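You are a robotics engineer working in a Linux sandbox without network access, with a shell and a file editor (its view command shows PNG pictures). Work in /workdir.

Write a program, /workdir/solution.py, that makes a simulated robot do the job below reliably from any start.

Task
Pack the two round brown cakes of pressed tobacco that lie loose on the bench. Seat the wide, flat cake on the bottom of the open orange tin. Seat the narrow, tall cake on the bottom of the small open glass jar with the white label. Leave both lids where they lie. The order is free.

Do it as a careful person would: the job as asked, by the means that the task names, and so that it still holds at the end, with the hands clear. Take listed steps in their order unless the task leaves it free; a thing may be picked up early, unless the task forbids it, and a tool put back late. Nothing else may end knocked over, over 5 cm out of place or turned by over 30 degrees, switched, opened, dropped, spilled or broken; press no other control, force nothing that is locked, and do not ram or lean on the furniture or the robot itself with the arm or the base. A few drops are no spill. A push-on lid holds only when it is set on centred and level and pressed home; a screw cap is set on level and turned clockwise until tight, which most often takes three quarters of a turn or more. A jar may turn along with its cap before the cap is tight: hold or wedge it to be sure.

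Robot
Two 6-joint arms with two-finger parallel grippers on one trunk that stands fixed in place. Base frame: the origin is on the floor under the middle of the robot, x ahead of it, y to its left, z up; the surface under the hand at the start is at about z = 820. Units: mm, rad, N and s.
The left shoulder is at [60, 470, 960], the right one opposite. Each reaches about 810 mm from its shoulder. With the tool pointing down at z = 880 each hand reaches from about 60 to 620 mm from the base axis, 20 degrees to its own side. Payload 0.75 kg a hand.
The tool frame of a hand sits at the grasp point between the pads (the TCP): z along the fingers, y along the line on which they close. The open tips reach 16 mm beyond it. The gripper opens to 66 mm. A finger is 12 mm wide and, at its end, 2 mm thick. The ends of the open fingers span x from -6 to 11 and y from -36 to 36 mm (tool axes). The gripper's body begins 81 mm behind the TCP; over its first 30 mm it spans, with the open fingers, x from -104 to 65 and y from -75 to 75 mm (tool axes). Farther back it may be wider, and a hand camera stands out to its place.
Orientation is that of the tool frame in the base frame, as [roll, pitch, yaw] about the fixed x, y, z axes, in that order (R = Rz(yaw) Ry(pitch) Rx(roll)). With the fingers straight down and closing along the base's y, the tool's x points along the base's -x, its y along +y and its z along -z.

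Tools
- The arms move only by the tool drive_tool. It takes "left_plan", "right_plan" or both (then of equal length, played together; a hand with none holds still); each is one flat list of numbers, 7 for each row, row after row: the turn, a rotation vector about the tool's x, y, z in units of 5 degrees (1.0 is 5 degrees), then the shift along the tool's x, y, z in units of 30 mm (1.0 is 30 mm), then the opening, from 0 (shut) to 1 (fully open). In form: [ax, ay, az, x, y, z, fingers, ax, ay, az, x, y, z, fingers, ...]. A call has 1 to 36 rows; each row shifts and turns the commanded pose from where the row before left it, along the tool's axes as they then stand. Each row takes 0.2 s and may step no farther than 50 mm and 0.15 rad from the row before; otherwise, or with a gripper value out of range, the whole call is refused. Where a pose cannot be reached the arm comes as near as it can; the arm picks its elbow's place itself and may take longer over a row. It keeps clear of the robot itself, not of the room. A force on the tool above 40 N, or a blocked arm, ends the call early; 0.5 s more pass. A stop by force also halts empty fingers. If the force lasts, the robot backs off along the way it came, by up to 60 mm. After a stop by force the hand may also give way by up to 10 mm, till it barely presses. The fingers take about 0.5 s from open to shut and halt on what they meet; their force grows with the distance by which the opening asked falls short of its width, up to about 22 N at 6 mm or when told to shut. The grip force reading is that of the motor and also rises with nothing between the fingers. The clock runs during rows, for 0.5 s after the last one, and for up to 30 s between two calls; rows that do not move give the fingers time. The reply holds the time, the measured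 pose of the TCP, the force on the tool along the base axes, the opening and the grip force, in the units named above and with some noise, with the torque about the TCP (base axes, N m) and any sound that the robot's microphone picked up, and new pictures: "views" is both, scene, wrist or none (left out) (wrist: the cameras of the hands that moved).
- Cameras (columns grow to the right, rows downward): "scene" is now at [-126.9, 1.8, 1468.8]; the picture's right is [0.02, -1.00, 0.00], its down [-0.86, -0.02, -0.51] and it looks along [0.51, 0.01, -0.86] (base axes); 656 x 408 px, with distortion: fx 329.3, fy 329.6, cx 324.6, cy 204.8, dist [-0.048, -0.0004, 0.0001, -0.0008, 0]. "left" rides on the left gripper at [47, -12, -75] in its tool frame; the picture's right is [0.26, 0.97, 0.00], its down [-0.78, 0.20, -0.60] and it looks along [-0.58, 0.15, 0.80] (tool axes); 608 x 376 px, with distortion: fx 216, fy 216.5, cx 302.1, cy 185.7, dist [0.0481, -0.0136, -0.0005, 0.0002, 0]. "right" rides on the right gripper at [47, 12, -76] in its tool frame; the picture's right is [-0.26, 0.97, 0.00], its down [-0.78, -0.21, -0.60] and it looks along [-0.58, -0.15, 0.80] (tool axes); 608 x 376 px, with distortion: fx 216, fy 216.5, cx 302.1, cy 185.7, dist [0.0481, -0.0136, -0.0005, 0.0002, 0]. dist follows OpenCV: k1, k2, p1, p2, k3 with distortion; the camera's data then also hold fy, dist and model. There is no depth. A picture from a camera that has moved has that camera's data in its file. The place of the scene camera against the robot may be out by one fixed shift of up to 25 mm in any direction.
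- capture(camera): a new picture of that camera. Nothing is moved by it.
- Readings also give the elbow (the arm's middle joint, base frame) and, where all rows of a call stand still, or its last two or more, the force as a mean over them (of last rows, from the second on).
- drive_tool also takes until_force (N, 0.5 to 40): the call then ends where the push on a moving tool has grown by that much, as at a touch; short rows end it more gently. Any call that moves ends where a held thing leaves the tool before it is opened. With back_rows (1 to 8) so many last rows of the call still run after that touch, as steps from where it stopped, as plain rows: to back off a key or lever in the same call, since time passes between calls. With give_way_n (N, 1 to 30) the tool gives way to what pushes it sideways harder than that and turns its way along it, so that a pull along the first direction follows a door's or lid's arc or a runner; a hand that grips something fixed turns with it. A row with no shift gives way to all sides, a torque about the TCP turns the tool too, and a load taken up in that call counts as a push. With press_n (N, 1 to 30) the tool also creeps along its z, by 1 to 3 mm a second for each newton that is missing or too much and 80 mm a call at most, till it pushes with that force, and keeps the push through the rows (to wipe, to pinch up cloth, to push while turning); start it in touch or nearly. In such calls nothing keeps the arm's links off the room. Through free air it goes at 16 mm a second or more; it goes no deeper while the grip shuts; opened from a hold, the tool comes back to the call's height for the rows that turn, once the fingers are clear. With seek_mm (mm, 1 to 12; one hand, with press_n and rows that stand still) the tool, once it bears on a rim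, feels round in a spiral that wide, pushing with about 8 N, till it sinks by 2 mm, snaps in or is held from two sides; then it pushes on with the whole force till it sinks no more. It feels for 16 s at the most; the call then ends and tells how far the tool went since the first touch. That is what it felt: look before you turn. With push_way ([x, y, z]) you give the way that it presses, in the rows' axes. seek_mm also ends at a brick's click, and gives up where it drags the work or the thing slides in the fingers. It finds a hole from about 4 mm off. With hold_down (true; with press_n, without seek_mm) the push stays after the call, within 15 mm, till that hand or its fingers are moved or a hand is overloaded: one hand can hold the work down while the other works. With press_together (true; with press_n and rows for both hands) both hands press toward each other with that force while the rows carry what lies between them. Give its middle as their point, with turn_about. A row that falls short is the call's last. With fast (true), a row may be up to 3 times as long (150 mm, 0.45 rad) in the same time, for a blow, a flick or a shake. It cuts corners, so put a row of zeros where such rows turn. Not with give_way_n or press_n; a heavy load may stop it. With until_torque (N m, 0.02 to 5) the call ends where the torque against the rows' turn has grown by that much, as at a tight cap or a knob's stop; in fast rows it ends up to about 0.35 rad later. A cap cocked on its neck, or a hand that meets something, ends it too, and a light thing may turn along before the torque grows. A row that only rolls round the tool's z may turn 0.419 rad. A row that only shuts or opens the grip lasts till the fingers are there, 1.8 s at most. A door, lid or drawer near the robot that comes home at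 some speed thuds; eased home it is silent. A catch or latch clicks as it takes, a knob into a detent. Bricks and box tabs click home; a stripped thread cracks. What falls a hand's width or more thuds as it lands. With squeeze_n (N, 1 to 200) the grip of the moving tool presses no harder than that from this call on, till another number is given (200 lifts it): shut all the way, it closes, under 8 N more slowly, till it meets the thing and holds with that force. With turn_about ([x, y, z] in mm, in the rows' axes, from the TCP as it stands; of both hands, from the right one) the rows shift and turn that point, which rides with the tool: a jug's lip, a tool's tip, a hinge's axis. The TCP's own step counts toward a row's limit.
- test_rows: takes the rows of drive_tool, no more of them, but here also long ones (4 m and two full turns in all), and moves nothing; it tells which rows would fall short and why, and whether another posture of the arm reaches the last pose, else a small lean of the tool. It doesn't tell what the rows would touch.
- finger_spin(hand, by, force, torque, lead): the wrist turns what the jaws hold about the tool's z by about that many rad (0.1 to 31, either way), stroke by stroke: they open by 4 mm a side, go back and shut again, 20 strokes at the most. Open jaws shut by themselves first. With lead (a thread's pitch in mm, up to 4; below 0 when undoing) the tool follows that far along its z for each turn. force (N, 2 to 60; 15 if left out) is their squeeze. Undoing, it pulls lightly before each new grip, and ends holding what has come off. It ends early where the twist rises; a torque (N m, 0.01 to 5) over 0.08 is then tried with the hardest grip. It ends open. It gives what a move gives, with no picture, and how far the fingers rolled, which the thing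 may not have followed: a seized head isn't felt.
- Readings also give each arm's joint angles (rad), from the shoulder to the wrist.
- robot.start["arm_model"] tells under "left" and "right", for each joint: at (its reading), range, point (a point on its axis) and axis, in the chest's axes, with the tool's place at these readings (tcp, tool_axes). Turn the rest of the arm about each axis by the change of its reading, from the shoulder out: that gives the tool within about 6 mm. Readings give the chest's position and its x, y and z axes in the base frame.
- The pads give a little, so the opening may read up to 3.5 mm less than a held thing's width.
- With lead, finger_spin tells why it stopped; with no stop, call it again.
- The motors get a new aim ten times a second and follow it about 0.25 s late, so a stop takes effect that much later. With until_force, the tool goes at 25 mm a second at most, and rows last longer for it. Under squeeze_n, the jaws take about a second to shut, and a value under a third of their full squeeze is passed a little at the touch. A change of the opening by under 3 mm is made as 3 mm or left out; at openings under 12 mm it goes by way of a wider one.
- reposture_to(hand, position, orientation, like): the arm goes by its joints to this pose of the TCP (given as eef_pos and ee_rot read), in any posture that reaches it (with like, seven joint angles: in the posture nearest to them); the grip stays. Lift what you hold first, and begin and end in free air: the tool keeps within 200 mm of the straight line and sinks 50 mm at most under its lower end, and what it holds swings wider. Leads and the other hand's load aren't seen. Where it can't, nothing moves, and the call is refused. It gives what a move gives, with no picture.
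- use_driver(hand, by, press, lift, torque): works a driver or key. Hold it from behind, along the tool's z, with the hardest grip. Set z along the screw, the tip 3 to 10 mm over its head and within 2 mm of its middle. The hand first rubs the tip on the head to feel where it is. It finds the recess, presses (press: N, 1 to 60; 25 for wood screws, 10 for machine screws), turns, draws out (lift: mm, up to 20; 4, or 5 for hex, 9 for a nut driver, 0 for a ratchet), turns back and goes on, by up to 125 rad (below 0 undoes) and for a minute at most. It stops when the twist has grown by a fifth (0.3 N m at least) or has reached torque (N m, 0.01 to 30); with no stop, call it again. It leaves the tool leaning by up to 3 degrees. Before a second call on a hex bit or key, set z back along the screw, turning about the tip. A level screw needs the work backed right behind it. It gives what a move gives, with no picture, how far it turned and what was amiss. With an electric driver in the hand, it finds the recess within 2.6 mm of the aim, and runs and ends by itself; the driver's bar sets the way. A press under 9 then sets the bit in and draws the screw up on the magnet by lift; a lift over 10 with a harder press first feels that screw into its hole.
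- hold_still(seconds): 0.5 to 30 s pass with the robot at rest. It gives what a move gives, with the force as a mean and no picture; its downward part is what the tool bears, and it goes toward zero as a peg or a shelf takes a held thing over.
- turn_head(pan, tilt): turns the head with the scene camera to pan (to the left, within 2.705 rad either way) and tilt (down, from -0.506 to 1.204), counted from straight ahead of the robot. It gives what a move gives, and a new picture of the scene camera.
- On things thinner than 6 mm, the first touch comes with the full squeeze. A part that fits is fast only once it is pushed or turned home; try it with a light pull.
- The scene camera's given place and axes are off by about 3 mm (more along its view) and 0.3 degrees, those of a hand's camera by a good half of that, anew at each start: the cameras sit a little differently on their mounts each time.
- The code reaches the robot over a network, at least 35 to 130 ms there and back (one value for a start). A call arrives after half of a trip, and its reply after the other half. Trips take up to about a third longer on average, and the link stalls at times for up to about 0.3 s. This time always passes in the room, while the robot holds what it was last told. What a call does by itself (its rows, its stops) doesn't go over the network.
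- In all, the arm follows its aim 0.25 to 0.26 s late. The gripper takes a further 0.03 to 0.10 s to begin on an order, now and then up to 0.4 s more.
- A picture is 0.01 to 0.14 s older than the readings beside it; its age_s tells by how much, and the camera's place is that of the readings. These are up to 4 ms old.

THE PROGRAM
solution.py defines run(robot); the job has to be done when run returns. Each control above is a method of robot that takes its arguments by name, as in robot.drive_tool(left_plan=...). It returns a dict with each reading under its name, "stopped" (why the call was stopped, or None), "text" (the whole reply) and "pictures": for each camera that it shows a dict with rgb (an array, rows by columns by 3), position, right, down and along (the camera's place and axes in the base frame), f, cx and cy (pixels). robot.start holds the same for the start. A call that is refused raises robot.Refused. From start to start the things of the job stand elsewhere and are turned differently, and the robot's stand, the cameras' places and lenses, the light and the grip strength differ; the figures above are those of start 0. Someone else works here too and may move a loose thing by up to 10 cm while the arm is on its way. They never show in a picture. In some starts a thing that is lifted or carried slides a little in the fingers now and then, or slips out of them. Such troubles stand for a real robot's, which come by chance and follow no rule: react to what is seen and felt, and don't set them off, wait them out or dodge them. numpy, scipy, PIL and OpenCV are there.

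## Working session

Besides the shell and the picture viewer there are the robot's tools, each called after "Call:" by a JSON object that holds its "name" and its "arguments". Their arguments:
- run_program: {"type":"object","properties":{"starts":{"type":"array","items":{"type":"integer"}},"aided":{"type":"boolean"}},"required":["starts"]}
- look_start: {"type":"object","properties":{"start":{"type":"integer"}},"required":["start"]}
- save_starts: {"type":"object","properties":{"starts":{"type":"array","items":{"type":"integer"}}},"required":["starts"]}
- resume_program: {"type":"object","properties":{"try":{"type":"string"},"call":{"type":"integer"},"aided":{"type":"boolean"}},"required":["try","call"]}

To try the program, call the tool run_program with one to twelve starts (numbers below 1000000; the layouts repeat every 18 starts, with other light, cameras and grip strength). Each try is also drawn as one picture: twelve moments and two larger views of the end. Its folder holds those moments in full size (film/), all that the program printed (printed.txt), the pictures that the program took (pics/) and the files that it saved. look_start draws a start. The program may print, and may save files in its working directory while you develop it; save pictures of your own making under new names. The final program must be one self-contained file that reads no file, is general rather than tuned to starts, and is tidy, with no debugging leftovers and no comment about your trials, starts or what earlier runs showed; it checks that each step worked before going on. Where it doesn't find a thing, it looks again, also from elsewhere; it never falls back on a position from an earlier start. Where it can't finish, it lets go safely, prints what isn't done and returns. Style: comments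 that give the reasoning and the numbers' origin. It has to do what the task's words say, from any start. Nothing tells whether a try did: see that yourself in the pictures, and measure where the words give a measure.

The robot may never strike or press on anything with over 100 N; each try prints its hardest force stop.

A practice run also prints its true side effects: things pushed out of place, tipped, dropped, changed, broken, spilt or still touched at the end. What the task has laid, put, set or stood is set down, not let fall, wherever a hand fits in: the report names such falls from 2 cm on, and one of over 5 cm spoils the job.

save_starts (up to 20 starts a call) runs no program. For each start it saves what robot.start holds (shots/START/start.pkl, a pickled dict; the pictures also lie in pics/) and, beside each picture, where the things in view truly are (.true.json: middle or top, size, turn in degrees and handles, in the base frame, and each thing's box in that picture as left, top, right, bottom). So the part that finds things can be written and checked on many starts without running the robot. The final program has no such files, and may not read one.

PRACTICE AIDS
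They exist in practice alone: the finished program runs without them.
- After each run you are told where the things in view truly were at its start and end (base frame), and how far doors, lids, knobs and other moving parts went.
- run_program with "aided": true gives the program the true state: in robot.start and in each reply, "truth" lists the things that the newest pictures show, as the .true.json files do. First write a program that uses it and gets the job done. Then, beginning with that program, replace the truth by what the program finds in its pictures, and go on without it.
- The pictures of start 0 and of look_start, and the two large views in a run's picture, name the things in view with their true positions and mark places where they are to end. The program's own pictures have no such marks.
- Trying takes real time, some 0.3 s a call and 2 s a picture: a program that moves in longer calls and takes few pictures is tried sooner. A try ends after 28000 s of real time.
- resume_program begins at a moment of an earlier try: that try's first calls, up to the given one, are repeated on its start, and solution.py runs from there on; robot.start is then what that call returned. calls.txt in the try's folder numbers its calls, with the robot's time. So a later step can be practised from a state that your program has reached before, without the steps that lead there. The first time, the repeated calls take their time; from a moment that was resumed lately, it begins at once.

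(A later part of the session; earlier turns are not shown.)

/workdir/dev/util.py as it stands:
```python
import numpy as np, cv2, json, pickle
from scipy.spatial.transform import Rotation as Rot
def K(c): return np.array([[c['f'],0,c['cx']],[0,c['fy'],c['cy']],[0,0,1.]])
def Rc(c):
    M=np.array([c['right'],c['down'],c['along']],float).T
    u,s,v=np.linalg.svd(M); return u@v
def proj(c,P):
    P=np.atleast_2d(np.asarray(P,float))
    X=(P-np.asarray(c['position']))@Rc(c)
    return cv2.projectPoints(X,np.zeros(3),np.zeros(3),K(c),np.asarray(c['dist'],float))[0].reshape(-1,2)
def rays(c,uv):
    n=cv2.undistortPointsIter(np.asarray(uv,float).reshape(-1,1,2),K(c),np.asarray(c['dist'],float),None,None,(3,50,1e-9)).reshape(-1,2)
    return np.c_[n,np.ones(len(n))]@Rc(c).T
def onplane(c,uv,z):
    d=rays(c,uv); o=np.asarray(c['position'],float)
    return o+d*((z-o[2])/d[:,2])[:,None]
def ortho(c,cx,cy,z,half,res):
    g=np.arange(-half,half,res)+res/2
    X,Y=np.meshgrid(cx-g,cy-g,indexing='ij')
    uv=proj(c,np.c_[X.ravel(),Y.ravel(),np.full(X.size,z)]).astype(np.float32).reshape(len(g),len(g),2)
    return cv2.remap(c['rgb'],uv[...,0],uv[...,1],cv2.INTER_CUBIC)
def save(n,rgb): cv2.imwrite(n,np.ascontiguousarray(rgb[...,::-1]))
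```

View /tmp/b.png

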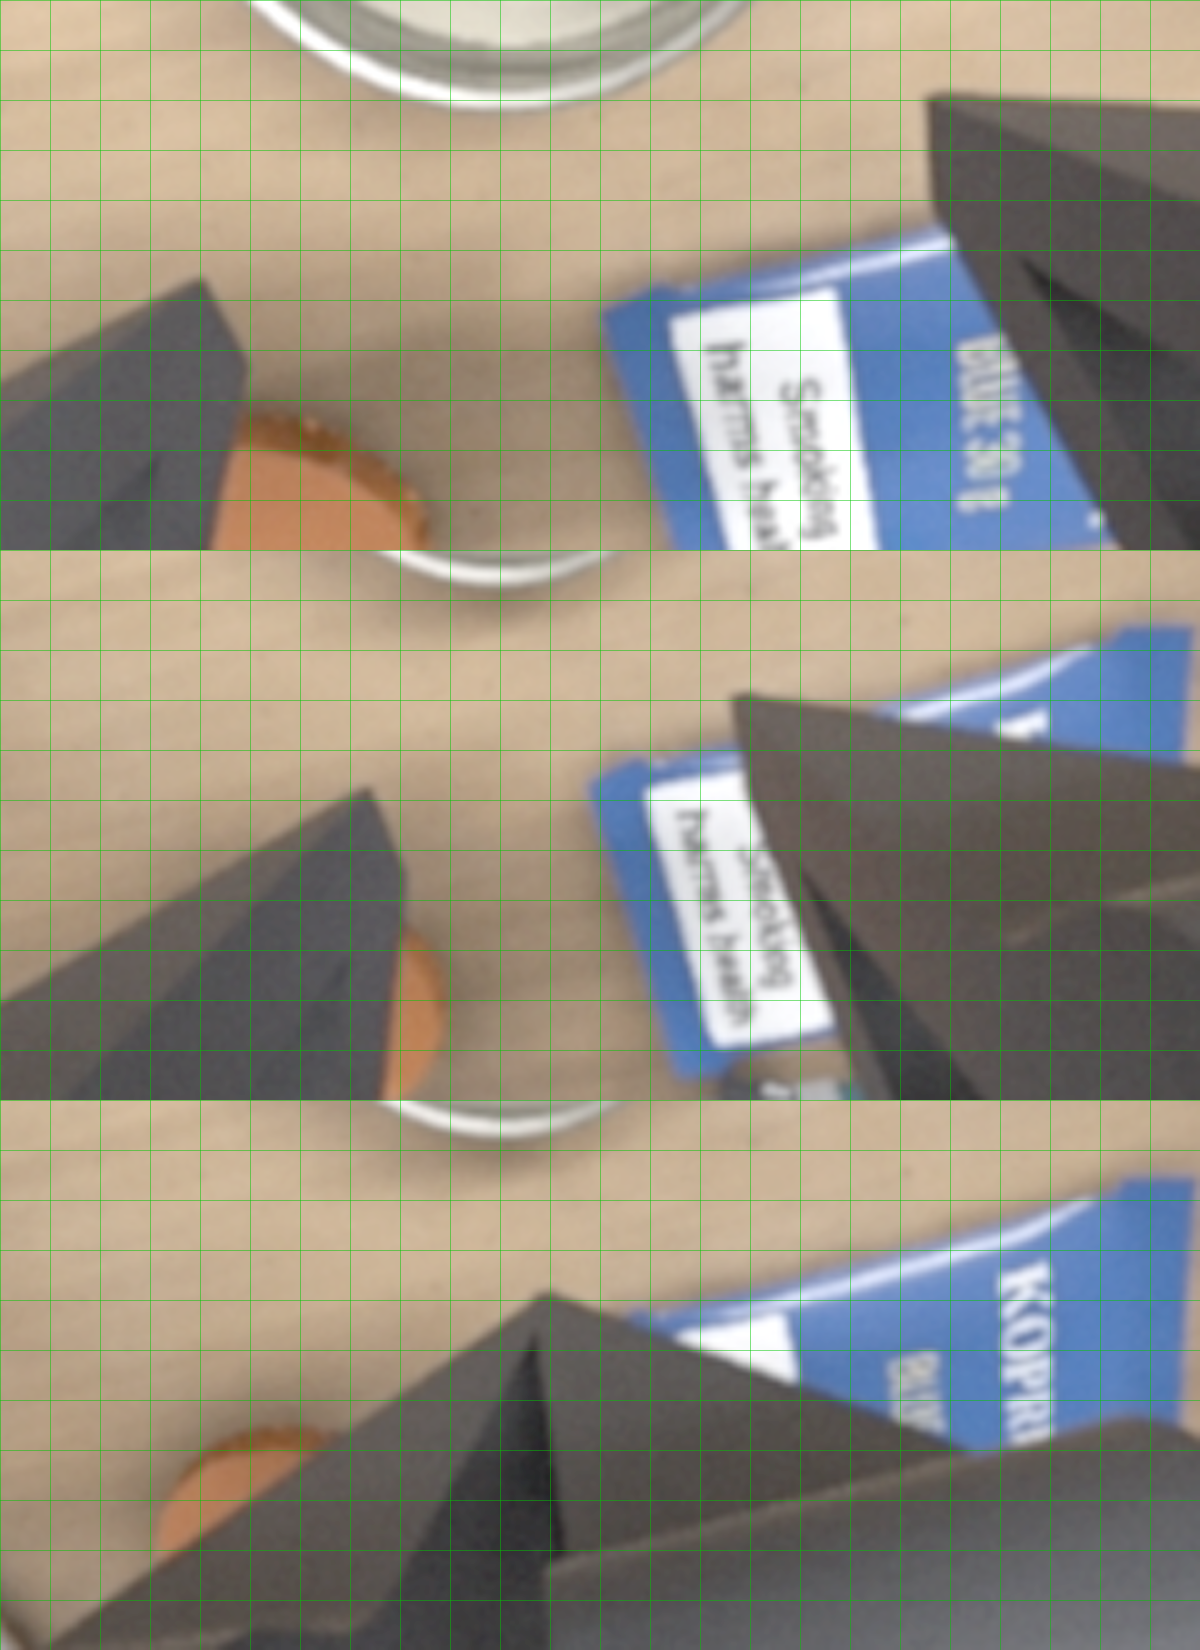

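```bash
cd /workdir; python3 -c "
import sys; sys.path.insert(0,'dev')
from util import *
L=pickle.load(open('runs/002_start0/log.pkl','rb'))
D={(t,h):r for t,h,p,R,r in L}
r=D['ves960b','right']; c=dict(r['pictures']['right'])
p=np.array(r['right_eef_pos']);R=Rot.from_euler('xyz',r['right_ee_rot']).as_matrix()
c['position']=R.T@(c['position']-p)
for k in ('right','down','along'): c[k]=R.T@c[k]
def px(u,v): return (190+(u+.5)/5-.5,100+((v%550)+.5)/5-.5)
def tri(obs):
    A=np.zeros((3,3));b=np.zeros(3)
    for (u,v),dy in obs:
        d=rays(c,[px(u,v)])[0];d/=np.linalg.norm(d)
        o=c['position']-np.array([0,dy,0])
        M=np.eye(3)-np.outer(d,d);A+=M;b+=M@o
    return np.linalg.solve(A,b).round(1)
print('near',tri([((205,277),-33),((371,787),-16.5),((732,694),16.5),((926,94),33)]))
print('far',tri([((249,367),-33),((407,877),-16.5),((934,207),33)]))
print(tri([((205,277),-33),((371,787),-16.5)]),tri([((732,694),16.5),((926,94),33)]))
"
```

```text
near [ 9.6  0.5 14.2]
far [-0.4  0.4 13.8]
[ 9.2  0.2 14.8] [ 9.3  0.7 15.5]
```

```bash
cd /workdir; cat >> dev/util.py <<'EOF'
def fk(m,q):
    R=np.eye(3);t=np.zeros(3);pts=[];axs=[]
    for j in range(7):
        a=R@np.array(m['axis'][j]);p=R@np.array(m['point'][j])+t
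        pts.append(p);axs.append(a)
        if np.linalg.norm(a)<.5: continue
        Q=Rot.from_rotvec(a/np.linalg.norm(a)*(q[j]-m['at'][j])).as_matrix()
        R=Q@R;t=Q@(t-p)+p
    P=R@np.array(m['tcp'])+t
    J=np.array([np.r_[np.cross(a,P-p),a] for a,p in zip(axs,pts)]).T
    return P+[0,0,960],R@np.array(m['tool_axes']).T,J
EOF
python3 -c "
import sys; sys.path.insert(0,'dev')
from util import *
np.set_printoptions(suppress=True,linewidth=200)
S=pickle.load(open('shots/0/start.pkl','rb'))
L=pickle.load(open('runs/002_start0/log.pkl','rb'))
prev={}
for t,h,p,R,r in L:
    q=np.array(r[h+'_joint angles']);P,RR,J=fk(S['arm_model'][h],q)
    pm=np.array(r[h+'_eef_pos']);Rm=Rot.from_euler('xyz',r[h+'_ee_rot']).as_matrix()
    e=np.r_[p-pm,Rot.from_matrix(R@Rm.T).as_rotvec()]
    i=[0,1,3,4,5,6]
    dq=np.linalg.solve(J[:,i],e)
    print(f'{t:8s}',h[0],(P-pm).round(1),'lag',(dq*1000).round(1),'moved',((q-prev.get(h,q))[i]*1000).round(0))
    prev[h]=q
"
```

```text
null     r [ 0.5 -0.3 -0.4] lag [ 0.5 -0.7  0.7 -1.6 -1.2  0.6] moved [0. 0. 0. 0. 0. 0.]
null     r [-0.   0.4 -0.3] lag [-0.1 -1.3  1.2 -0.3 -2.7 -0. ] moved [2. 0. 0. 0. 0. 0.]
null     r [-0.3  0.  -0.7] lag [-0.1 -1.3  0.9 -0.3 -2.4 -0. ] moved [0. 0. 2. 0. 0. 0.]
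cake980  r [ 0.2 -0.1  0.1] lag [ -0.2 -11.8   1.4  -3.7  -1.6  -0.7] moved [-328. -294.  520.    3. -230. -325.]
cake920  r [-0.   0.1  0.2] lag [-0.6 15.8  3.7 -3.5 -3.2 -0.6] moved [   0.   44.  125.    2. -199.   -2.]
cake900  r [-0.  -0.1 -0.1] lag [-0.9 15.1  1.6 -3.7 -0.4 -0.6] moved [  0.  35.  35.   0. -68.   0.]
up       r [0.3 0.4 0. ] lag [  1.9 -12.4 -13.1  -4.1   9.    1.4] moved [  -2.  -93. -197.    0.  323.    0.]
ves1000  r [ 0.   0.  -0.1] lag [  3.5  12.  -11.   -4.2   7.1   2.3] moved [ 189.  348. -501.    0.  127.  189.]
ves960   r [ 0.2  0.  -0. ] lag [ 3.3 12.   4.2 -4.4 -2.5  2.5] moved [   0.   21.   87.    0. -113.    0.]
ves960b  r [-0.1 -0.   0.4] lag [ -0.6  11.6 -10.4  -5.3   7.3  -3.4] moved [ -53.  104. -151.    0.   52.  -51.]
small    r [-0.2 -0.  -0.6] lag [ 2.3  5.8 -0.7 -5.4  3.4 -0.5] moved [0. 2. 0. 0. 0. 0.]
small    r [ 0.4 -0.5 -0.4] lag [ 3.6 -0.5  8.8 -3.9 -1.1  2.6] moved [ 0.  0.  0. -2.  0.  0.]
small    r [-0.  -0.  -0.4] lag [ 3.7 -6.9 11.1 -3.9 -6.2  2.7] moved [4. 0. 8. 0. 0. 2.]
small    r [ 0.2 -0.1 -0.1] lag [  3.9 -10.3   6.5  -3.4  -2.5   2.9] moved [ 2.  0.  9.  0. -2.  2.]
small    r [-0.1 -0.3 -0.2] lag [ 4.1 -6.6  0.9 -3.4 -0.6  3. ] moved [3. 0. 0. 0. 0. 3.]
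small    r [ 0.4 -0.  -0.3] lag [ 3.1 -1.3 -7.4 -3.5  2.4  2.1] moved [ 4.  0.  0.  0. -2.  4.]
small    r [ 0.4 -0.1 -0.2] lag [ 3.2  3.5 -6.3 -4.1  3.7  2.3] moved [ 3.  0. -9.  0.  2.  3.]
small    r [-0.2  0.2 -0. ] lag [ 3.8  7.6 -8.5 -4.2  4.7  2.8] moved [ 4.  0. -5.  0.  2.  4.]
half     r [-0.4  0.3 -0.4] lag [ 3.9 -2.6 -6.6 -3.8  5.8  2.2] moved [   0.    0. -185.    0.  195.    0.]
shut     r [-0.1  0.6 -0.1] lag [ 3.8 -3.3 -4.4 -3.5  1.4  2.1] moved [ 0.  0. -2.  0.  2.  0.]
cake980  l [0.2 0.4 0.2] lag [  2.1 -15.5   5.6   2.3  -5.2   3.1] moved [0. 0. 0. 0. 0. 0.]
cake920  l [ 0.4 -0.   0. ] lag [ 2.4 11.   6.5  2.2 -3.1  3.1] moved [   0.   49.  126.    0. -206.    0.]
cake900  l [0.2 0.3 0.2] lag [ 2.4 10.5  8.6  2.3 -4.6  2.8] moved [  0.  33.  33.   0. -66.   0.]
up       l [ 0.6 -0.3  0.1] lag [  1.2 -13.1  -9.4   2.7   1.6   3.2] moved [   1. -100. -195.    0.  329.    0.]
ves1000  l [ 0.7  0.1 -0.1] lag [-3.3 11.3 -7.2  1.7 -0.1 -3.9] moved [-171.  313. -437.    2.  100. -168.]
ves960   l [-0.4  0.1 -0.1] lag [-0.5  8.8  8.9 -0.4 -7.4 -0.9] moved [   0.   24.   88.    0. -119.   -1.]
ves960b  l [ 0.2 -0.1 -0.3] lag [-2.5  9.7 -4.3  0.1 -2.9 -2.9] moved [ -61.  100. -140.    2.   49.  -60.]
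small    l [ 0.2 -0.1 -0.3] lag [ 0.4  4.5  3.8  0.1 -5.8 -0. ] moved [0. 0. 0. 0. 0. 0.]
small    l [ 0.3  0.2 -0.5] lag [ 2.9 -0.   7.5 -0.4 -7.1  2.6] moved [0. 0. 4. 0. 0. 0.]
small    l [-0.5 -0.6 -0.1] lag [  2.5  -5.9  12.7  -0.8 -10.    4.2] moved [6. 0. 3. 0. 0. 2.]
small    l [-0.  -0.2 -0.4] lag [  3.2 -10.5  10.5  -1.2  -8.3   5. ] moved [ 1.  0. 10.  0. -5.  2.]
small    l [ 0.  -0.3 -0. ] lag [ -0.3 -14.9   9.1  -0.2  -7.4   1.4] moved [ 0.  0.  7.  0. -2.  0.]
small    l [-0.1 -0.1  0.4] lag [ -2.3 -20.2  12.1  -1.5  -9.5  -0.4] moved [-1. -2.  7.  0. -3.  0.]
small    l [-0.3  0.2  0.1] lag [ -1.9 -24.8  14.1  -1.2  -9.7  -0.9] moved [-4.  0.  6.  0. -2. -4.]
small    l [-0.3 -0.5  0.3] lag [ -1.1 -27.6   7.8  -0.9  -4.7  -1.2] moved [-3.  0. 10.  0. -5. -3.]
half     l [-0.1 -0.4  0.6] lag [  0.9 -24.1  -9.9  -2.2   7.9  -0.4] moved [  -2.  -30. -145.    0.  174.    0.]
shut     l [ 0.5  0.2 -0.1] lag [  0.6 -22.8  -8.5  -2.3   8.   -0.7] moved [-2.  0. -1.  1.  0.  0.]
```

```bash
cd /workdir; cat >> dev/util.py <<'EOF'
def truth(s):
    T={}
    for c in ['scene','left','right']:
        for t in json.load(open(f'/workdir/shots/{s}/pics/000_{c}.true.json'))['things']:
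            if 'centre' not in t or 'size' not in t: continue
            k={(60,24):'flat',(38,45):'tall',(92,83):'tin',(66,88):'jar',(56,15):'wlid',(87,15):'olid',(86,15):'olid'}.get((round(t['size'][0]),round(t['size'][2])))
            if k: T[k]=np.array(t['centre'][:2])
    return T
def start(s): return pickle.load(open(f'/workdir/shots/{s}/start.pkl','rb'))
EOF
python3 -c "
import sys; sys.path.insert(0,'dev')
from util import *
rows=[]
for s in (1,2,5,7,9,12,16,17):
    S=start(s);row=[]
    for c in ('scene','right'):
        p=S['pictures'][c];im=cv2.GaussianBlur(p['rgb'].astype(np.float32),(0,0),1)+4
        X,Y=np.meshgrid(np.arange(260,440,5.),np.arange(-350,350,5.))
        uv=proj(p,np.c_[X.ravel(),Y.ravel(),np.full(X.size,820)]).round().astype(int)
        ok=(uv[:,0]>=0)&(uv[:,0]<600)&(uv[:,1]>=0)&(uv[:,1]<370)
        col=im[uv[ok,1],uv[ok,0]]; col=col[(col[:,0]>col[:,2]*1.2)&(col[:,0]>70)]
        b=np.median(col,0)
        l=np.log(im/b)
        red=l[...,0]-l[...,1]
        v=np.dstack([np.clip(red/0.5,0,1),np.clip(-l[...,0]/1.5,0,1)*0.7,np.clip((l[...,2]-l[...,0])/0.6,0,1)])
        row.append((v[:250,:600]*255).astype(np.uint8))
        print(s,c,b.round())
    rows.append(np.hstack(row))
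save('/tmp/b.png',np.vstack(rows[:6]))
"
```

```text
1 scene [195. 158. 110.]
1 right [186. 158. 117.]
2 scene [164. 128.  91.]
2 right [184. 147. 108.]
5 scene [169. 136. 102.]
5 right [181. 151. 118.]
7 scene [173. 146. 108.]
7 right [167. 139. 104.]
9 scene [186. 150. 103.]
9 right [200. 166. 114.]
12 scene [140. 113.  78.]
12 right [166. 130.  89.]
16 scene [154. 126.  92.]
16 right [213. 164. 118.]
17 scene [183. 148. 110.]
17 right [138. 110.  83.]
```

View /tmp/b.png

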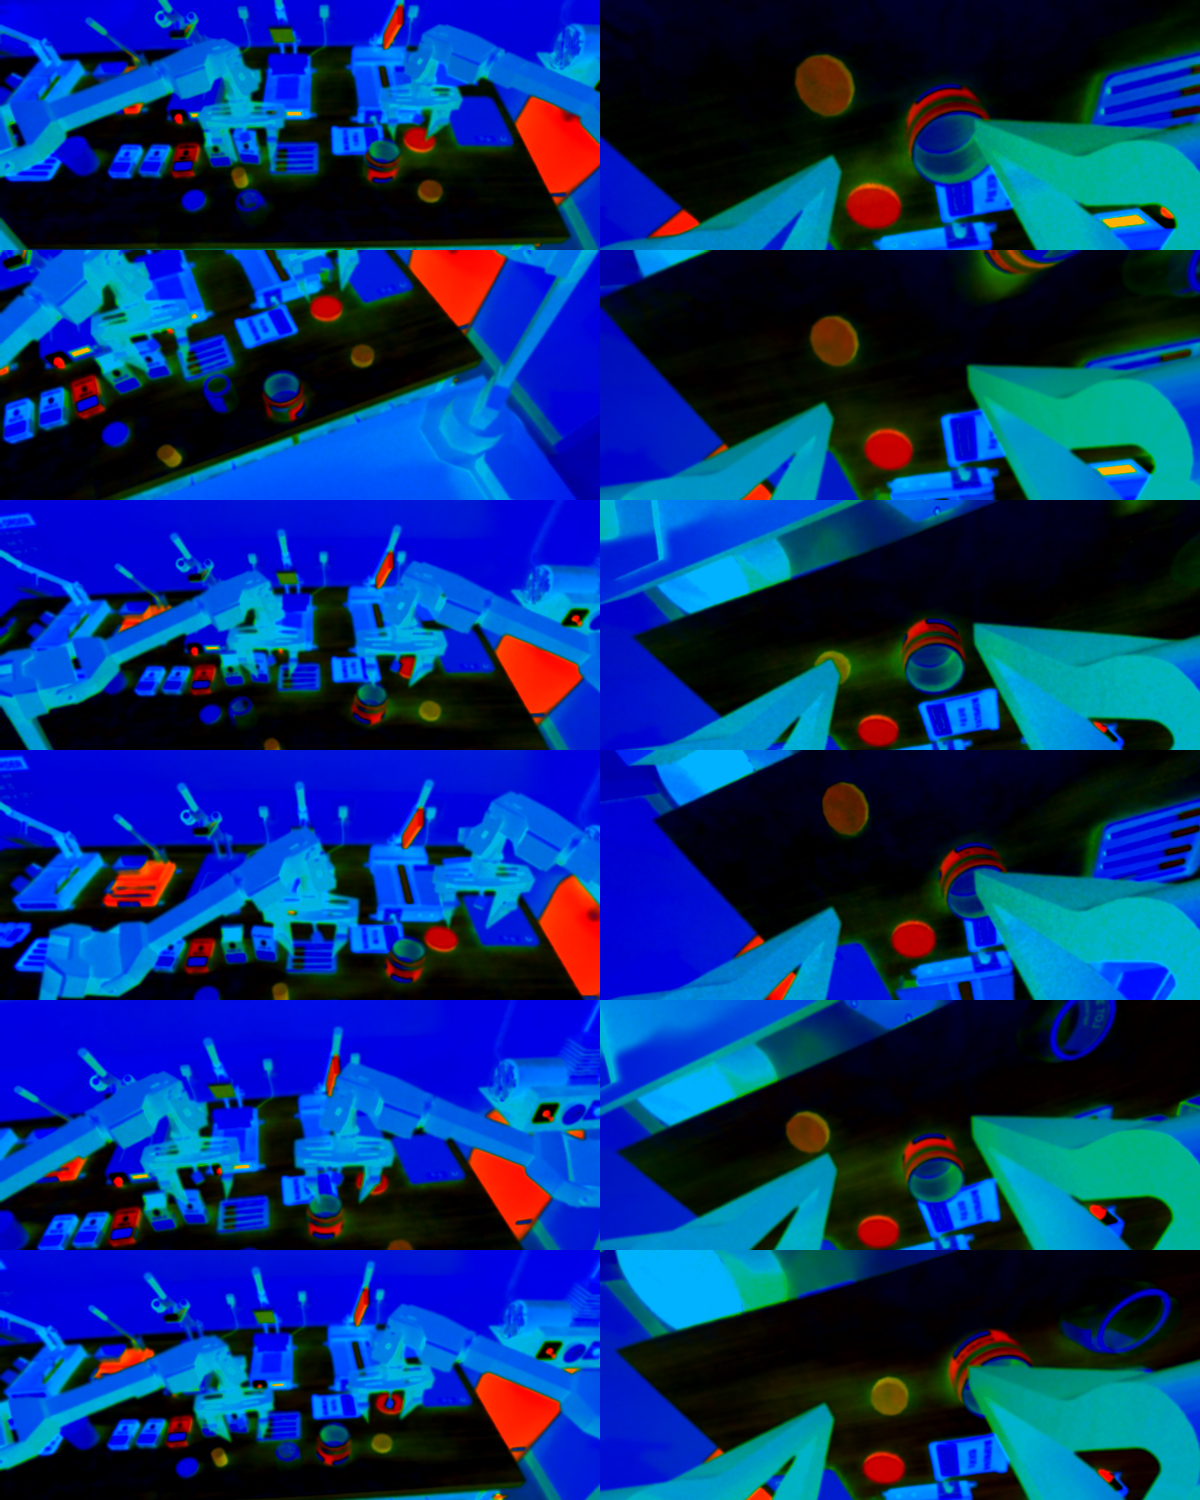

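```bash
cd /workdir; cat > dev/p1_vision.py <<'EOF'
from collections import namedtuple

import cv2
import numpy as np
from scipy.spatial.transform import Rotation

BENCH = 820.0                       # height of the bench top
UP = np.array([0.0, 0.0, 1.0])
AREA = (190.0, 600.0, -520.0, 540.0)  # x and y span of the bench within reach

Cake = namedtuple("Cake", "name radius height")
Vessel = namedtuple("Vessel", "name inner outer band rim orange")
FLAT = Cake("flat cake", 29.7, 24.0)
TALL = Cake("tall cake", 18.8, 45.0)
TIN = Vessel("tin", 38.5, 40.5, 0.5, 903.0, True)
JAR = Vessel("jar", 23.0, 25.7, 4.0, 908.0, False)

Sighting = namedtuple("Sighting", "centre axis quality seen")


def unit(v):
    return v / np.linalg.norm(v, axis=-1, keepdims=True)


def turn(vector):
    return Rotation.from_rotvec(vector).as_matrix()


def across(axis):
    """Two unit vectors square to the axis and to each other."""
    a = unit(np.cross(axis, [1.0, 0, 0] if abs(axis[0]) < 0.8 else [0, 1.0, 0]))
    return a, np.cross(axis, a)


def circle(centre, axis, radius, count=72):
    a, b = across(axis)
    angle = np.linspace(0, 2 * np.pi, count, endpoint=False)[:, None]
    return centre + radius * (np.cos(angle) * a + np.sin(angle) * b)


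def ramp(value, low, high):
    return np.clip((value - low) / (high - low), 0, 1)


class View:
    """A picture with its camera's pose, and its colours relative to the bench's."""

    def __init__(self, picture, position=None, axes=None, fingers=()):
        self.rgb = picture["rgb"].astype(np.float32)
        self.size = self.rgb.shape[:2]
        self.focal = np.array([picture["f"], picture.get("fy", picture["f"])])
        self.middle = np.array([picture["cx"], picture["cy"]])
        self.dist = np.array(picture.get("dist", np.zeros(5)), float)
        self.position = np.array(picture["position"], float) if position is None else position
        self.axes = camera_axes(picture) if axes is None else axes
        self.free = np.ones(self.size, np.float32)
        for finger in fingers:
            self.hide(finger)
        self.rate_colours()

    def project(self, points):
        local = (points - self.position) @ self.axes
        depth = np.maximum(local[..., 2], 1.0)
        x, y = local[..., 0] / depth, local[..., 1] / depth
        k1, k2, p1, p2, k3 = self.dist
        r2 = np.minimum(x * x + y * y, 3.2)   # the lens model holds only within the picture
        gain = 1 + r2 * (k1 + r2 * (k2 + r2 * k3))
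        bent = np.stack([x * gain + 2 * p1 * x * y + p2 * (r2 + 2 * x * x),
                         y * gain + 2 * p2 * x * y + p1 * (r2 + 2 * y * y)], -1)
        return bent * self.focal + self.middle

    def on_level(self, pixel, z):
        """The point at height z that a pixel shows."""
        matrix = np.array([[self.focal[0], 0, self.middle[0]], [0, self.focal[1], self.middle[1]], [0, 0, 1]])
        flat = cv2.undistortPoints(np.array(pixel, float).reshape(1, 1, 2), matrix, self.dist).ravel()
        ray = self.axes @ np.append(flat, 1.0)
        return self.position + ray * (z - self.position[2]) / min(ray[2], -1e-3)

    def sample(self, image, pixels):
        grid = pixels.astype(np.float32).reshape(pixels.shape[0], -1, 2)
        values = cv2.remap(image, grid[..., 0], grid[..., 1], cv2.INTER_LINEAR)
        return values.reshape(pixels.shape[:-1] + image.shape[2:])

    def cover(self, points):
        """Mask of the pixels that the convex body with these corners covers."""
        mask = np.zeros(self.size, np.uint8)
        pixels = np.clip(self.project(points), -3000, 3000)
        cv2.fillConvexPoly(mask, cv2.convexHull(np.round(pixels * 8).astype(np.int32)), 1, shift=3)
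        return mask > 0

    def hide(self, points):
        self.free[self.cover(points)] = 0

    def rate_colours(self):
        """Light and colour cast vary, so colours are taken as ratios to the bench's wood."""
        soft = cv2.GaussianBlur(self.rgb, (0, 0), 0.8) + 4   # +4 calms the grain in dark places
        pixels = self.project(level_grid(AREA, BENCH, 6.0))
        colours = self.sample(soft, pixels)[self.sample(self.free, pixels) > 0.99]
        wood = colours[(colours[:, 0] > 1.2 * colours[:, 2]) & (colours[:, 0] < 1.45 * colours[:, 1])
                       & (colours[:, 0] > colours[:, 1]) & (colours[:, 0] > 60)]
        ratio = np.log(soft / np.median(wood if len(wood) > 20 else soft.reshape(-1, 3), axis=0))
        red = ratio[..., 0] - ratio[..., 1]
        self.brown = (ramp(red, 0.06, 0.16) * ramp(ratio[..., 0], -0.05, -0.2)
                      * ramp(red, 0.6, 0.5)).astype(np.float32)
        self.orange = (ramp(red, 0.2, 0.3) * ramp(ratio[..., 0], -0.7, -0.4)).astype(np.float32)
        self.wood = ((np.abs(red) < 0.09) & (np.abs(ratio[..., 2] - ratio[..., 0]) < 0.2)).astype(np.float32)
        self.blue = (self.rgb[..., 2] / np.median(soft[..., 2] / np.exp(ratio[..., 2]))).astype(np.float32)


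def camera_axes(picture):
    u, _, v = np.linalg.svd(np.array([picture["right"], picture["down"], picture["along"]], float).T)
    return u @ v


def level_grid(area, z, step):
    x, y = np.meshgrid(np.arange(area[0], area[1], step), np.arange(area[2], area[3], step), indexing="ij")
    return np.stack([x, y, np.full(x.shape, z)], -1)


def cake_corners(cake, centre, axis, margin=0.0):
    half = axis * (cake.height / 2 + margin)
    return np.vstack([circle(centre + half, axis, cake.radius + margin),
                      circle(centre - half, axis, cake.radius + margin)])


def peak(score, offsets):
    """Place (to a fraction of a step) and height of each row's highest value."""
    best = np.clip(np.argmax(score, 1), 1, score.shape[1] - 2)
    rows = np.arange(len(score))
    before, top, after = score[rows, best - 1], score[rows, best], score[rows, best + 1]
    fine = np.clip(0.5 * (before - after) / np.minimum(before - 2 * top + after, -1e-9), -1, 1)
    return offsets[best] + fine * (offsets[1] - offsets[0]), top


def cake_edges(view, cake, centre, axis, reach):
    """Points of the cake's expected outline, and how far out from each the picture has it."""
    corners = cake_corners(cake, centre, axis)
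    hull = cv2.convexHull(view.project(corners).astype(np.float32), returnPoints=False).ravel()
    loop = corners[np.append(hull, hull[0])]
    way = np.append(0, np.cumsum(np.linalg.norm(np.diff(view.project(loop), axis=0), axis=1)))
    points = np.stack([np.interp(np.linspace(0, way[-1], 96, endpoint=False), way, c) for c in loop.T], 1)
    pixels = view.project(points)
    along = np.roll(pixels, -1, 0) - np.roll(pixels, 1, 0)
    normals = unit(np.stack([along[:, 1], -along[:, 0]], 1))
    normals *= np.sign(np.sum(normals * (pixels - pixels.mean(0))))
    offsets = np.arange(-reach, reach + 0.1, 0.5)

    def at(image, extra):
        return view.sample(image, pixels[:, None] + normals[:, None] * (offsets + extra)[:, None])

    step = np.linalg.norm(at(view.rgb, 0.9) - at(view.rgb, -0.9), axis=-1)
    shift, height = peak(step * at(view.brown, -3.0) * (1 - at(view.brown, 2.5)), offsets)
    seen = view.sample(view.free, pixels[:, None] + normals[:, None] * np.array([-2.0, 3.0])[:, None]).min(1) > 0.99
    return points, normals, shift, ramp(height, 4, 16) * seen, seen


def rim_edges(view, vessel, centre, axis, reach):
    """Points of the pale lip's expected middle line, and how far out from each the picture has it."""
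    def ring(radius, depth):
        return view.project(circle(centre - axis * depth, axis, radius, 96))

    points = circle(centre - axis * vessel.band / 2, axis, (vessel.inner + vessel.outer) / 2, 96)
    pixels = view.project(points)
    along = np.roll(pixels, -1, 0) - np.roll(pixels, 1, 0)
    normals = unit(np.stack([along[:, 1], -along[:, 0]], 1))
    normals *= np.sign(np.sum(normals * (pixels - pixels.mean(0))))
    inner, outer = ([np.sum((ring(radius, depth) - pixels) * normals, 1) for depth in (0, vessel.band)]
                    for radius in (vessel.inner, vessel.outer))
    inner, outer = np.minimum(np.min(inner, 0), -1.0), np.maximum(np.max(outer, 0), 1.0)
    offsets = np.arange(-reach, reach + 0.1, 0.5)

    def at(image, extra):
        return view.sample(image, pixels[:, None] + normals[:, None] * (offsets + extra[:, None])[..., None])

    rise = at(view.blue, inner + 1) - at(view.blue, inner - 1)
    fall = at(view.blue, outer - 1) - at(view.blue, outer + 1)
    shift, height = peak(np.sqrt(np.maximum(rise, 0) * np.maximum(fall, 0)), offsets)
    ends = np.stack([inner - 2, outer + 2], 1)
    seen = view.sample(view.free, pixels[:, None] + normals[:, None] * ends[..., None]).min(1) > 0.99
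    return points, normals, shift, ramp(height, 0.04, 0.16) * seen, seen


def fit(view, edges, thing, centre, axis, reach, z_slack, tilt_slack=0.0):
    """Move a thing's model till its outline lies on the picture's edges.

    reach is the first search width in pixels. z_slack (mm) and tilt_slack (rad) say how far
    height and axis may be off the guess; they hold the fit where the outline says little.
    """
    z_guess, axis_guess = centre[2], axis
    tilt = np.zeros(2)
    a, b = across(axis)
    stiffness = np.array([0, 0, 1 / z_slack] + [1 / max(tilt_slack, 1e-6)] * 2) ** 2
    for width in np.maximum(reach * np.array([1, 0.7, 0.5, 0.3, 0, 0, 0]), 2.0):
        points, normals, shift, weight, seen = edges(view, thing, centre, axis, width)
        pixels = view.project(points)
        moves = list(np.eye(3) * 0.1) + [0.001 * np.cross(w, points - centre) for w in (a, b)]
        slope = np.stack([np.sum((view.project(points + m) - pixels) * normals, 1) for m in moves], 1)
        slope /= [0.1, 0.1, 0.1, 0.001, 0.001]
        off_guess = np.r_[0, 0, centre[2] - z_guess, tilt]
        change = np.zeros(5)
        for scale in np.maximum(width * np.array([1, 0.5, 0.25, 0.25]), 0.6):
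            trust = weight / (1 + ((shift - slope @ change) / scale) ** 2) ** 2
            change = np.linalg.solve((slope.T * trust) @ slope + np.diag(stiffness + 1e-3),
                                     (slope.T * trust) @ shift - stiffness * off_guess)
        centre, tilt = centre + change[:3], tilt + change[3:]
        axis = turn(a * tilt[0] + b * tilt[1]) @ axis_guess
    agree = (weight > 0.3) & (np.abs(shift - slope @ change) < 1.2)
    return Sighting(centre, axis, agree.sum() / max(seen.sum(), 1), seen.mean())


def overlap(view, cake, sighting):
    """Share that the cake's model and the brown pixels round it have in common."""
    free = view.free > 0
    model = view.cover(cake_corners(cake, sighting.centre, sighting.axis)) & free
    brown = (view.brown > 0.5) & free & view.cover(cake_corners(cake, sighting.centre, sighting.axis, 10.0))
    return (model & brown).sum() / max((model | brown).sum(), 1)


def find_cakes(view, cake, z_slack):
    """All brown patches that have this cake's outline, best first."""
    mask = cv2.morphologyEx(((view.brown > 0.5) * view.free).astype(np.uint8), cv2.MORPH_OPEN, np.ones((3, 3)))
    _, _, stats, middles = cv2.connectedComponentsWithStats(mask)
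    found = []
    for area, middle in zip(stats[1:, cv2.CC_STAT_AREA], middles[1:]):
        centre = view.on_level(middle, BENCH + cake.height / 2)
        if not (AREA[0] < centre[0] < AREA[1] and AREA[2] < centre[1] < AREA[3]):
            continue
        expected = view.cover(cake_corners(cake, centre, UP)).sum()
        if not 0.4 * expected < area < 1.6 * expected:
            continue
        sighting = fit(view, cake_edges, cake, centre, UP, 0.25 * np.sqrt(expected), z_slack)
        found.append((overlap(view, cake, sighting), sighting))
    return sorted(found, key=lambda f: -f[0])


def find_vessels(view, vessel, z_slack, area=AREA):
    """All pale rings of this vessel's size, best first."""
    step = 1.5
    grid = level_grid(area, vessel.rim, step)
    pixels = view.project(grid)
    from_above = cv2.GaussianBlur(view.sample(view.blue, pixels), (0, 0), 0.6)
    ridges = cv2.morphologyEx(from_above, cv2.MORPH_TOPHAT, cv2.getStructuringElement(cv2.MORPH_ELLIPSE, (7, 7)))
    ridges = (ramp(ridges, 0.05, 0.3) * view.sample(view.free, pixels)).astype(np.float32)
    distance = step * np.hypot(*np.mgrid[-38:39, -38:39])
    spread = z_slack / (view.position[2] - vessel.rim)
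    score = np.zeros_like(ridges)
    for scale in (1 - spread, 1, 1 + spread):
        off = np.abs(distance - scale * (vessel.inner + vessel.outer) / 2)
        on, beside = off < 1.6, (off > 4) & (off < 8)
        score = np.maximum(score, cv2.filter2D(ridges, -1, on / on.sum() - beside / beside.sum(),
                                               borderType=cv2.BORDER_CONSTANT))
    found = []
    for _ in range(4):
        i, j = np.unravel_index(np.argmax(score), score.shape)
        strength = score[i, j]
        if strength < 0.12:
            break
        score[max(i - 8, 0):i + 9, max(j - 8, 0):j + 9] = 0
        reach = 5.0 * view.focal[0] / np.linalg.norm(grid[i, j] - view.position)
        sighting = fit(view, rim_edges, vessel, grid[i, j], UP, reach, z_slack)
        found.append((strength, sighting, orange_share(view, vessel, sighting.centre)))
    return found


def orange_share(view, vessel, mouth):
    """Share of orange on the wall below a mouth."""
    wall = view.cover(np.vstack([circle(mouth - UP * depth, UP, vessel.outer + 5) for depth in (15, 80)]))
    wall &= ~view.cover(circle(mouth, UP, vessel.outer)) & (view.free > 0)
    return float(view.orange[wall].mean()) if wall.any() else 0.0


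def finger_bodies(opening):
    """Corners (tool frame) of two wedges that hold the fingers with a small margin."""
    section = ((17.5, -2.5, 11.5, 3.5), (-45.0, -8.0, 29.0, 17.0), (-60.0, -8.0, 36.0, 45.0))
    return [np.array([[x, side * (opening / 2 + y), z] for z, far, near, thick in section
                      for x in (far, near) for y in (-1.5, thick)]) for side in (-1, 1)]
EOF
cat > dev/t1.py <<'EOF'
import sys,time; sys.path.insert(0,'/workdir/dev')
from util import start,truth,save
from p1_vision import *
np.set_printoptions(suppress=True,precision=1,linewidth=200)
for s in range(18):
    S=start(s);T=truth(s);t0=time.time()
    v=View(S['pictures']['scene'])
    out=f'{s:2d} '
    for k,c in (('flat',FLAT),('tall',TALL)):
        out+=k+' '+' '.join(f'{o:.2f}/{g.quality:.2f}{g.centre[:2]-T[k]}' for o,g in find_cakes(v,c,3)[:3])+' | '
    out+='\n     '
    for k,c in (('tin',TIN),('jar',JAR)):
        out+=k+' '+' '.join(f'{o:.2f}/{g.quality:.2f}/{oo:.2f}{(g.centre[:2]-T[k]).round()}' for o,g,oo in find_vessels(v,c,10)[:3])+' | '
    print(out,round(time.time()-t0,1))
EOF
python3 dev/t1.py
```

```text
 0 flat 0.83/1.00[ -8.8 -13.5] 0.47/0.39[-102.8  483. ] | tall 0.77/1.00[ -8.7 -15.4] 0.75/0.48[  78.2 -490.3] | 
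     tin 0.43/0.84/0.13[-11. -13.] 0.26/0.34/0.00[203. 480.] 0.23/0.39/0.00[ 14. 344.] | jar 0.91/0.96/0.00[-34. -23.] 0.32/0.55/0.00[  69. -134.] 0.30/0.59/0.00[206. 167.] |  0.3
 1 flat 0.80/1.00[-16.8  -4.7] 0.53/0.47[ 36.2 475.2] | tall 0.78/1.00[-17.1  -8.5] 0.73/0.50[ -70.5 -491.8] 0.24/0.28[ 101.9 -495.3] | 
     tin 0.52/0.86/0.20[-21.  -4.] 0.20/0.41/0.00[142. 481.] 0.19/0.39/0.00[-46. 182.] | jar 0.95/1.00/0.00[-35. -16.] 0.34/0.50/0.00[266. 167.] 0.32/0.57/0.00[ 125. -135.] |  0.2
 2 flat 0.80/1.00[-7.3 -0.1] 0.50/0.43[-88.3 511.5] | tall 0.77/1.00[-5.5  1.9] 0.73/0.50[  73.8 -511.7] 0.16/0.18[ 196.6 -468.1] | 
     tin 0.54/0.91/0.11[-8.  1.] 0.29/0.34/0.00[ 45. 119.] 0.28/0.34/0.03[305. 403.] | jar 0.85/1.00/0.00[-37.  -2.] 0.32/0.50/0.10[222. 332.] 0.32/0.54/0.00[101.   7.] |  0.2
 3 flat 0.83/1.00[-16.6  -3.7] 0.49/0.38[-14.6 344. ] | tall 0.78/1.00[-17.7  -6.3] 0.73/0.46[ -22.7 -363.3] | 
     tin 0.74/1.00/0.24[-12.  -5.] 0.23/0.29/0.00[ 51. 205.] 0.22/0.57/0.04[132. 432.] | jar 0.81/0.96/0.00[-40. -14.] 0.32/0.54/0.00[  58. -124.] 0.32/0.44/0.03[ -96. -216.] |  0.2
 4 flat 0.80/1.00[16.   8.5] 0.48/0.41[-90.9 394.4] | tall 0.75/1.00[14.8  5.3] 0.73/0.52[ 120.4 -381.2] | 
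     tin 0.42/0.89/0.19[14.  7.] 0.33/0.44/0.01[-46.  10.] 0.23/0.30/0.00[-14. 166.] | jar 0.88/1.00/0.00[-11.  -2.] 0.25/0.39/0.11[ -42. -151.] 0.23/0.51/0.00[144. -45.] |  0.3
 5 flat 0.83/1.00[  4.3 -16.8] 0.46/0.40[-105.1  412.7] | tall 0.75/0.50[ 108.1 -451.4] 0.71/1.00[  1.7 -17.4] | 
     tin 0.42/0.85/0.17[  2. -16.] 0.29/0.42/0.01[-51.  -2.] 0.23/0.46/0.00[ 73. 176.] | jar 0.88/0.99/0.00[-22. -28.] 0.29/0.55/0.00[ 115. -197.] 0.28/0.48/0.00[107. -61.] |  0.3
 6 flat 0.73/0.78[13.   2.2] 0.54/0.47[-159.2  607.1] | tall 0.80/1.00[11.5  0.2] 0.74/0.57[ 182.3 -604.6] | 
     tin 0.29/0.62/0.21[7. 3.] 0.22/0.30/0.00[-166.  196.] 0.21/0.40/0.02[-49.  17.] | jar 0.92/1.00/0.00[-12.  -2.] 0.28/0.57/0.00[204. 203.] 0.27/0.44/0.05[  89. -175.] |  0.3
 7 flat 0.80/1.00[ 8.5 16.1] 0.48/0.44[ 61.4 460. ] | tall 0.74/0.49[ -48. -434.] 0.73/1.00[ 7.6 14.6] | 
     tin 0.41/0.86/0.19[ 8. 16.] 0.18/0.43/0.02[37. 90.] 0.18/0.42/0.00[  3. 245.] | jar 0.94/1.00/0.00[-13.  16.] 0.27/0.31/0.00[137. 179.] 0.24/0.51/0.00[158.  51.] |  0.3
 8 flat 0.82/1.00[13.6 12.4] 0.48/0.40[ 12.8 340.1] | tall 0.76/1.00[11.  10.6] 0.74/0.45[   7.8 -325.2] | 
     tin 0.68/0.92/0.19[14. 12.] 0.33/0.43/0.01[-45.  12.] 0.22/0.34/0.00[ 22. 175.] | jar 0.89/1.00/0.00[-15.   3.] 0.31/0.44/0.07[ -63. -135.] 0.30/0.61/0.00[  85. -120.] |  0.3
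 9 flat 0.84/1.00[ 6.3 -8.1] 0.53/0.45[-14.2 548.8] | tall 0.79/1.00[  3.6 -11.1] 0.75/0.46[  24.2 -571.2] | 
     tin 0.40/0.76/0.24[ 4. -8.] 0.27/0.30/0.00[-135.  156.] 0.25/0.41/0.00[188. 453.] | jar 0.93/1.00/0.00[-16. -15.] 0.30/0.58/0.00[148. -26.] 0.29/0.57/0.00[151.  -4.] |  0.3
10 flat 0.81/1.00[ 4.2 12.5] 0.52/0.47[ 60.7 489.2] | tall 0.78/1.00[ 5.1 12.7] 0.73/0.48[ -51.5 -470.5] | 
     tin 0.44/0.76/0.19[ 3. 13.] 0.29/0.39/0.01[-53.  20.] 0.25/0.45/0.00[-78. 183.] | jar 0.85/1.00/0.00[-20.   7.] 0.31/0.54/0.00[ 151. -160.] 0.28/0.57/0.00[107. -10.] |  0.3
11 flat 0.82/1.00[ 5.2 -9.5] 0.53/0.46[108.6 430.4] | tall 0.79/0.98[  3.6 -11.1] 0.74/0.48[-102.1 -455.1] | 
     tin 0.61/0.95/0.10[  6. -11.] 0.27/0.31/0.00[263. 463.] 0.27/0.31/0.00[-41. 148.] | jar 0.92/1.00/0.00[-21. -13.] 0.33/0.53/0.00[131.  17.] 0.32/0.56/0.00[273. 299.] |  0.3
12 flat 0.77/1.00[-13.5  12.3] 0.50/0.48[-30.4 465. ] | tall 0.75/0.51[   2.7 -444.7] 0.72/1.00[-14.4   9.2] | 
     tin 0.51/0.95/0.17[-17.  12.] 0.33/0.43/0.01[-70.  18.] 0.23/0.45/0.00[-49. 136.] | jar 0.82/0.93/0.00[-38.   7.] 0.31/0.59/0.00[93. 35.] 0.30/0.54/0.00[69. 14.] |  0.3
13 flat 0.79/1.00[ 8.9 -5.4] 0.47/0.40[-65.4 381.7] | tall 0.73/0.46[  80.7 -401.9] 0.73/1.00[ 9.  -7.2] | 
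     tin 0.57/0.92/0.22[12. -7.] 0.24/0.41/0.00[ 47. 138.] 0.21/0.32/0.09[210. 472.] | jar 0.71/0.93/0.00[-18. -13.] 0.31/0.57/0.00[ 96. -46.] 0.29/0.48/0.11[-110. -160.] |  0.3
14 flat 0.84/1.00[-8.1 -8.4] 0.51/0.47[-52.9 429.9] | tall 0.78/1.00[-9.4 -7.5] 0.74/0.49[  34.1 -451.4] | 
     tin 0.63/0.95/0.19[-9. -7.] 0.21/0.45/0.00[182. 214.] 0.21/0.46/0.01[241.  91.] | jar 0.88/1.00/0.00[-38. -18.] 0.35/0.61/0.00[  67. -127.] 0.30/0.50/0.00[ 70. -93.] |  0.3
15 flat 0.79/1.00[20.1  4.2] 0.49/0.50[ 97.8 407.6] | tall 0.73/0.53[ -57.4 -405.8] 0.69/1.00[20.5  3.1] | 
     tin 0.40/0.70/0.21[19.  4.] 0.27/0.50/0.01[-43.  16.] 0.25/0.45/0.00[-24. 155.] | jar 0.81/0.96/0.00[-4.  3.] 0.36/0.61/0.00[-15.  -2.] 0.33/0.58/0.00[91. 10.] |  0.3
16 flat 0.79/1.00[13.3  2.8] 0.45/0.47[-138.8  563.8] | tall 0.76/0.51[ 153.9 -541.4] 0.65/1.00[14.6  4.3] | 
     tin 0.40/0.80/0.16[7. 5.] 0.25/0.43/0.01[-44.   2.] 0.19/0.47/0.02[106. 358.] | jar 0.87/1.00/0.00[-9. -7.] 0.29/0.61/0.00[ 215. -112.] 0.28/0.50/0.05[  38. -201.] |  0.3
17 flat 0.81/1.00[ -7.6 -15.5] 0.49/0.40[ 17.9 302. ] | tall 0.76/1.00[-10.4 -18.5] 0.72/0.45[ -37.1 -345.2] | 
     tin 0.63/0.93/0.19[ -5. -16.] 0.24/0.31/0.09[172. 482.] 0.22/0.41/0.00[ 79. 171.] | jar 0.95/1.00/0.00[-32. -29.] 0.30/0.65/0.00[ 152. -198.] 0.29/0.62/0.00[ 156. -147.] |  0.3
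```

```bash
cd /workdir; python3 -c "
import sys; sys.path.insert(0,'dev')
from util import *
L=pickle.load(open('runs/002_start0/log.pkl','rb'))
D={(t,h):r for t,h,p,R,r in L}
def enh(a):
    a=cv2.resize(a,(600,600),interpolation=cv2.INTER_CUBIC).astype(float)
    m=np.median(a.reshape(-1,3),0)
    return np.clip((a-m)*2.5+128,0,255).astype(np.uint8)
o=[enh(D['cake900','left']['pictures']['left']['rgb'][175:335,160:320]),enh(D['ves960','left']['pictures']['left']['rgb'][15:195,215:395]),enh(start(4)['pictures']['right']['rgb'][10:130,488:608]),enh(start(12)['pictures']['right']['rgb'][0:140,468:608])]
save('/tmp/b.png',np.vstack([np.hstack(o[:2]),np.hstack(o[2:])]))
"
```

```text
(no output)
```

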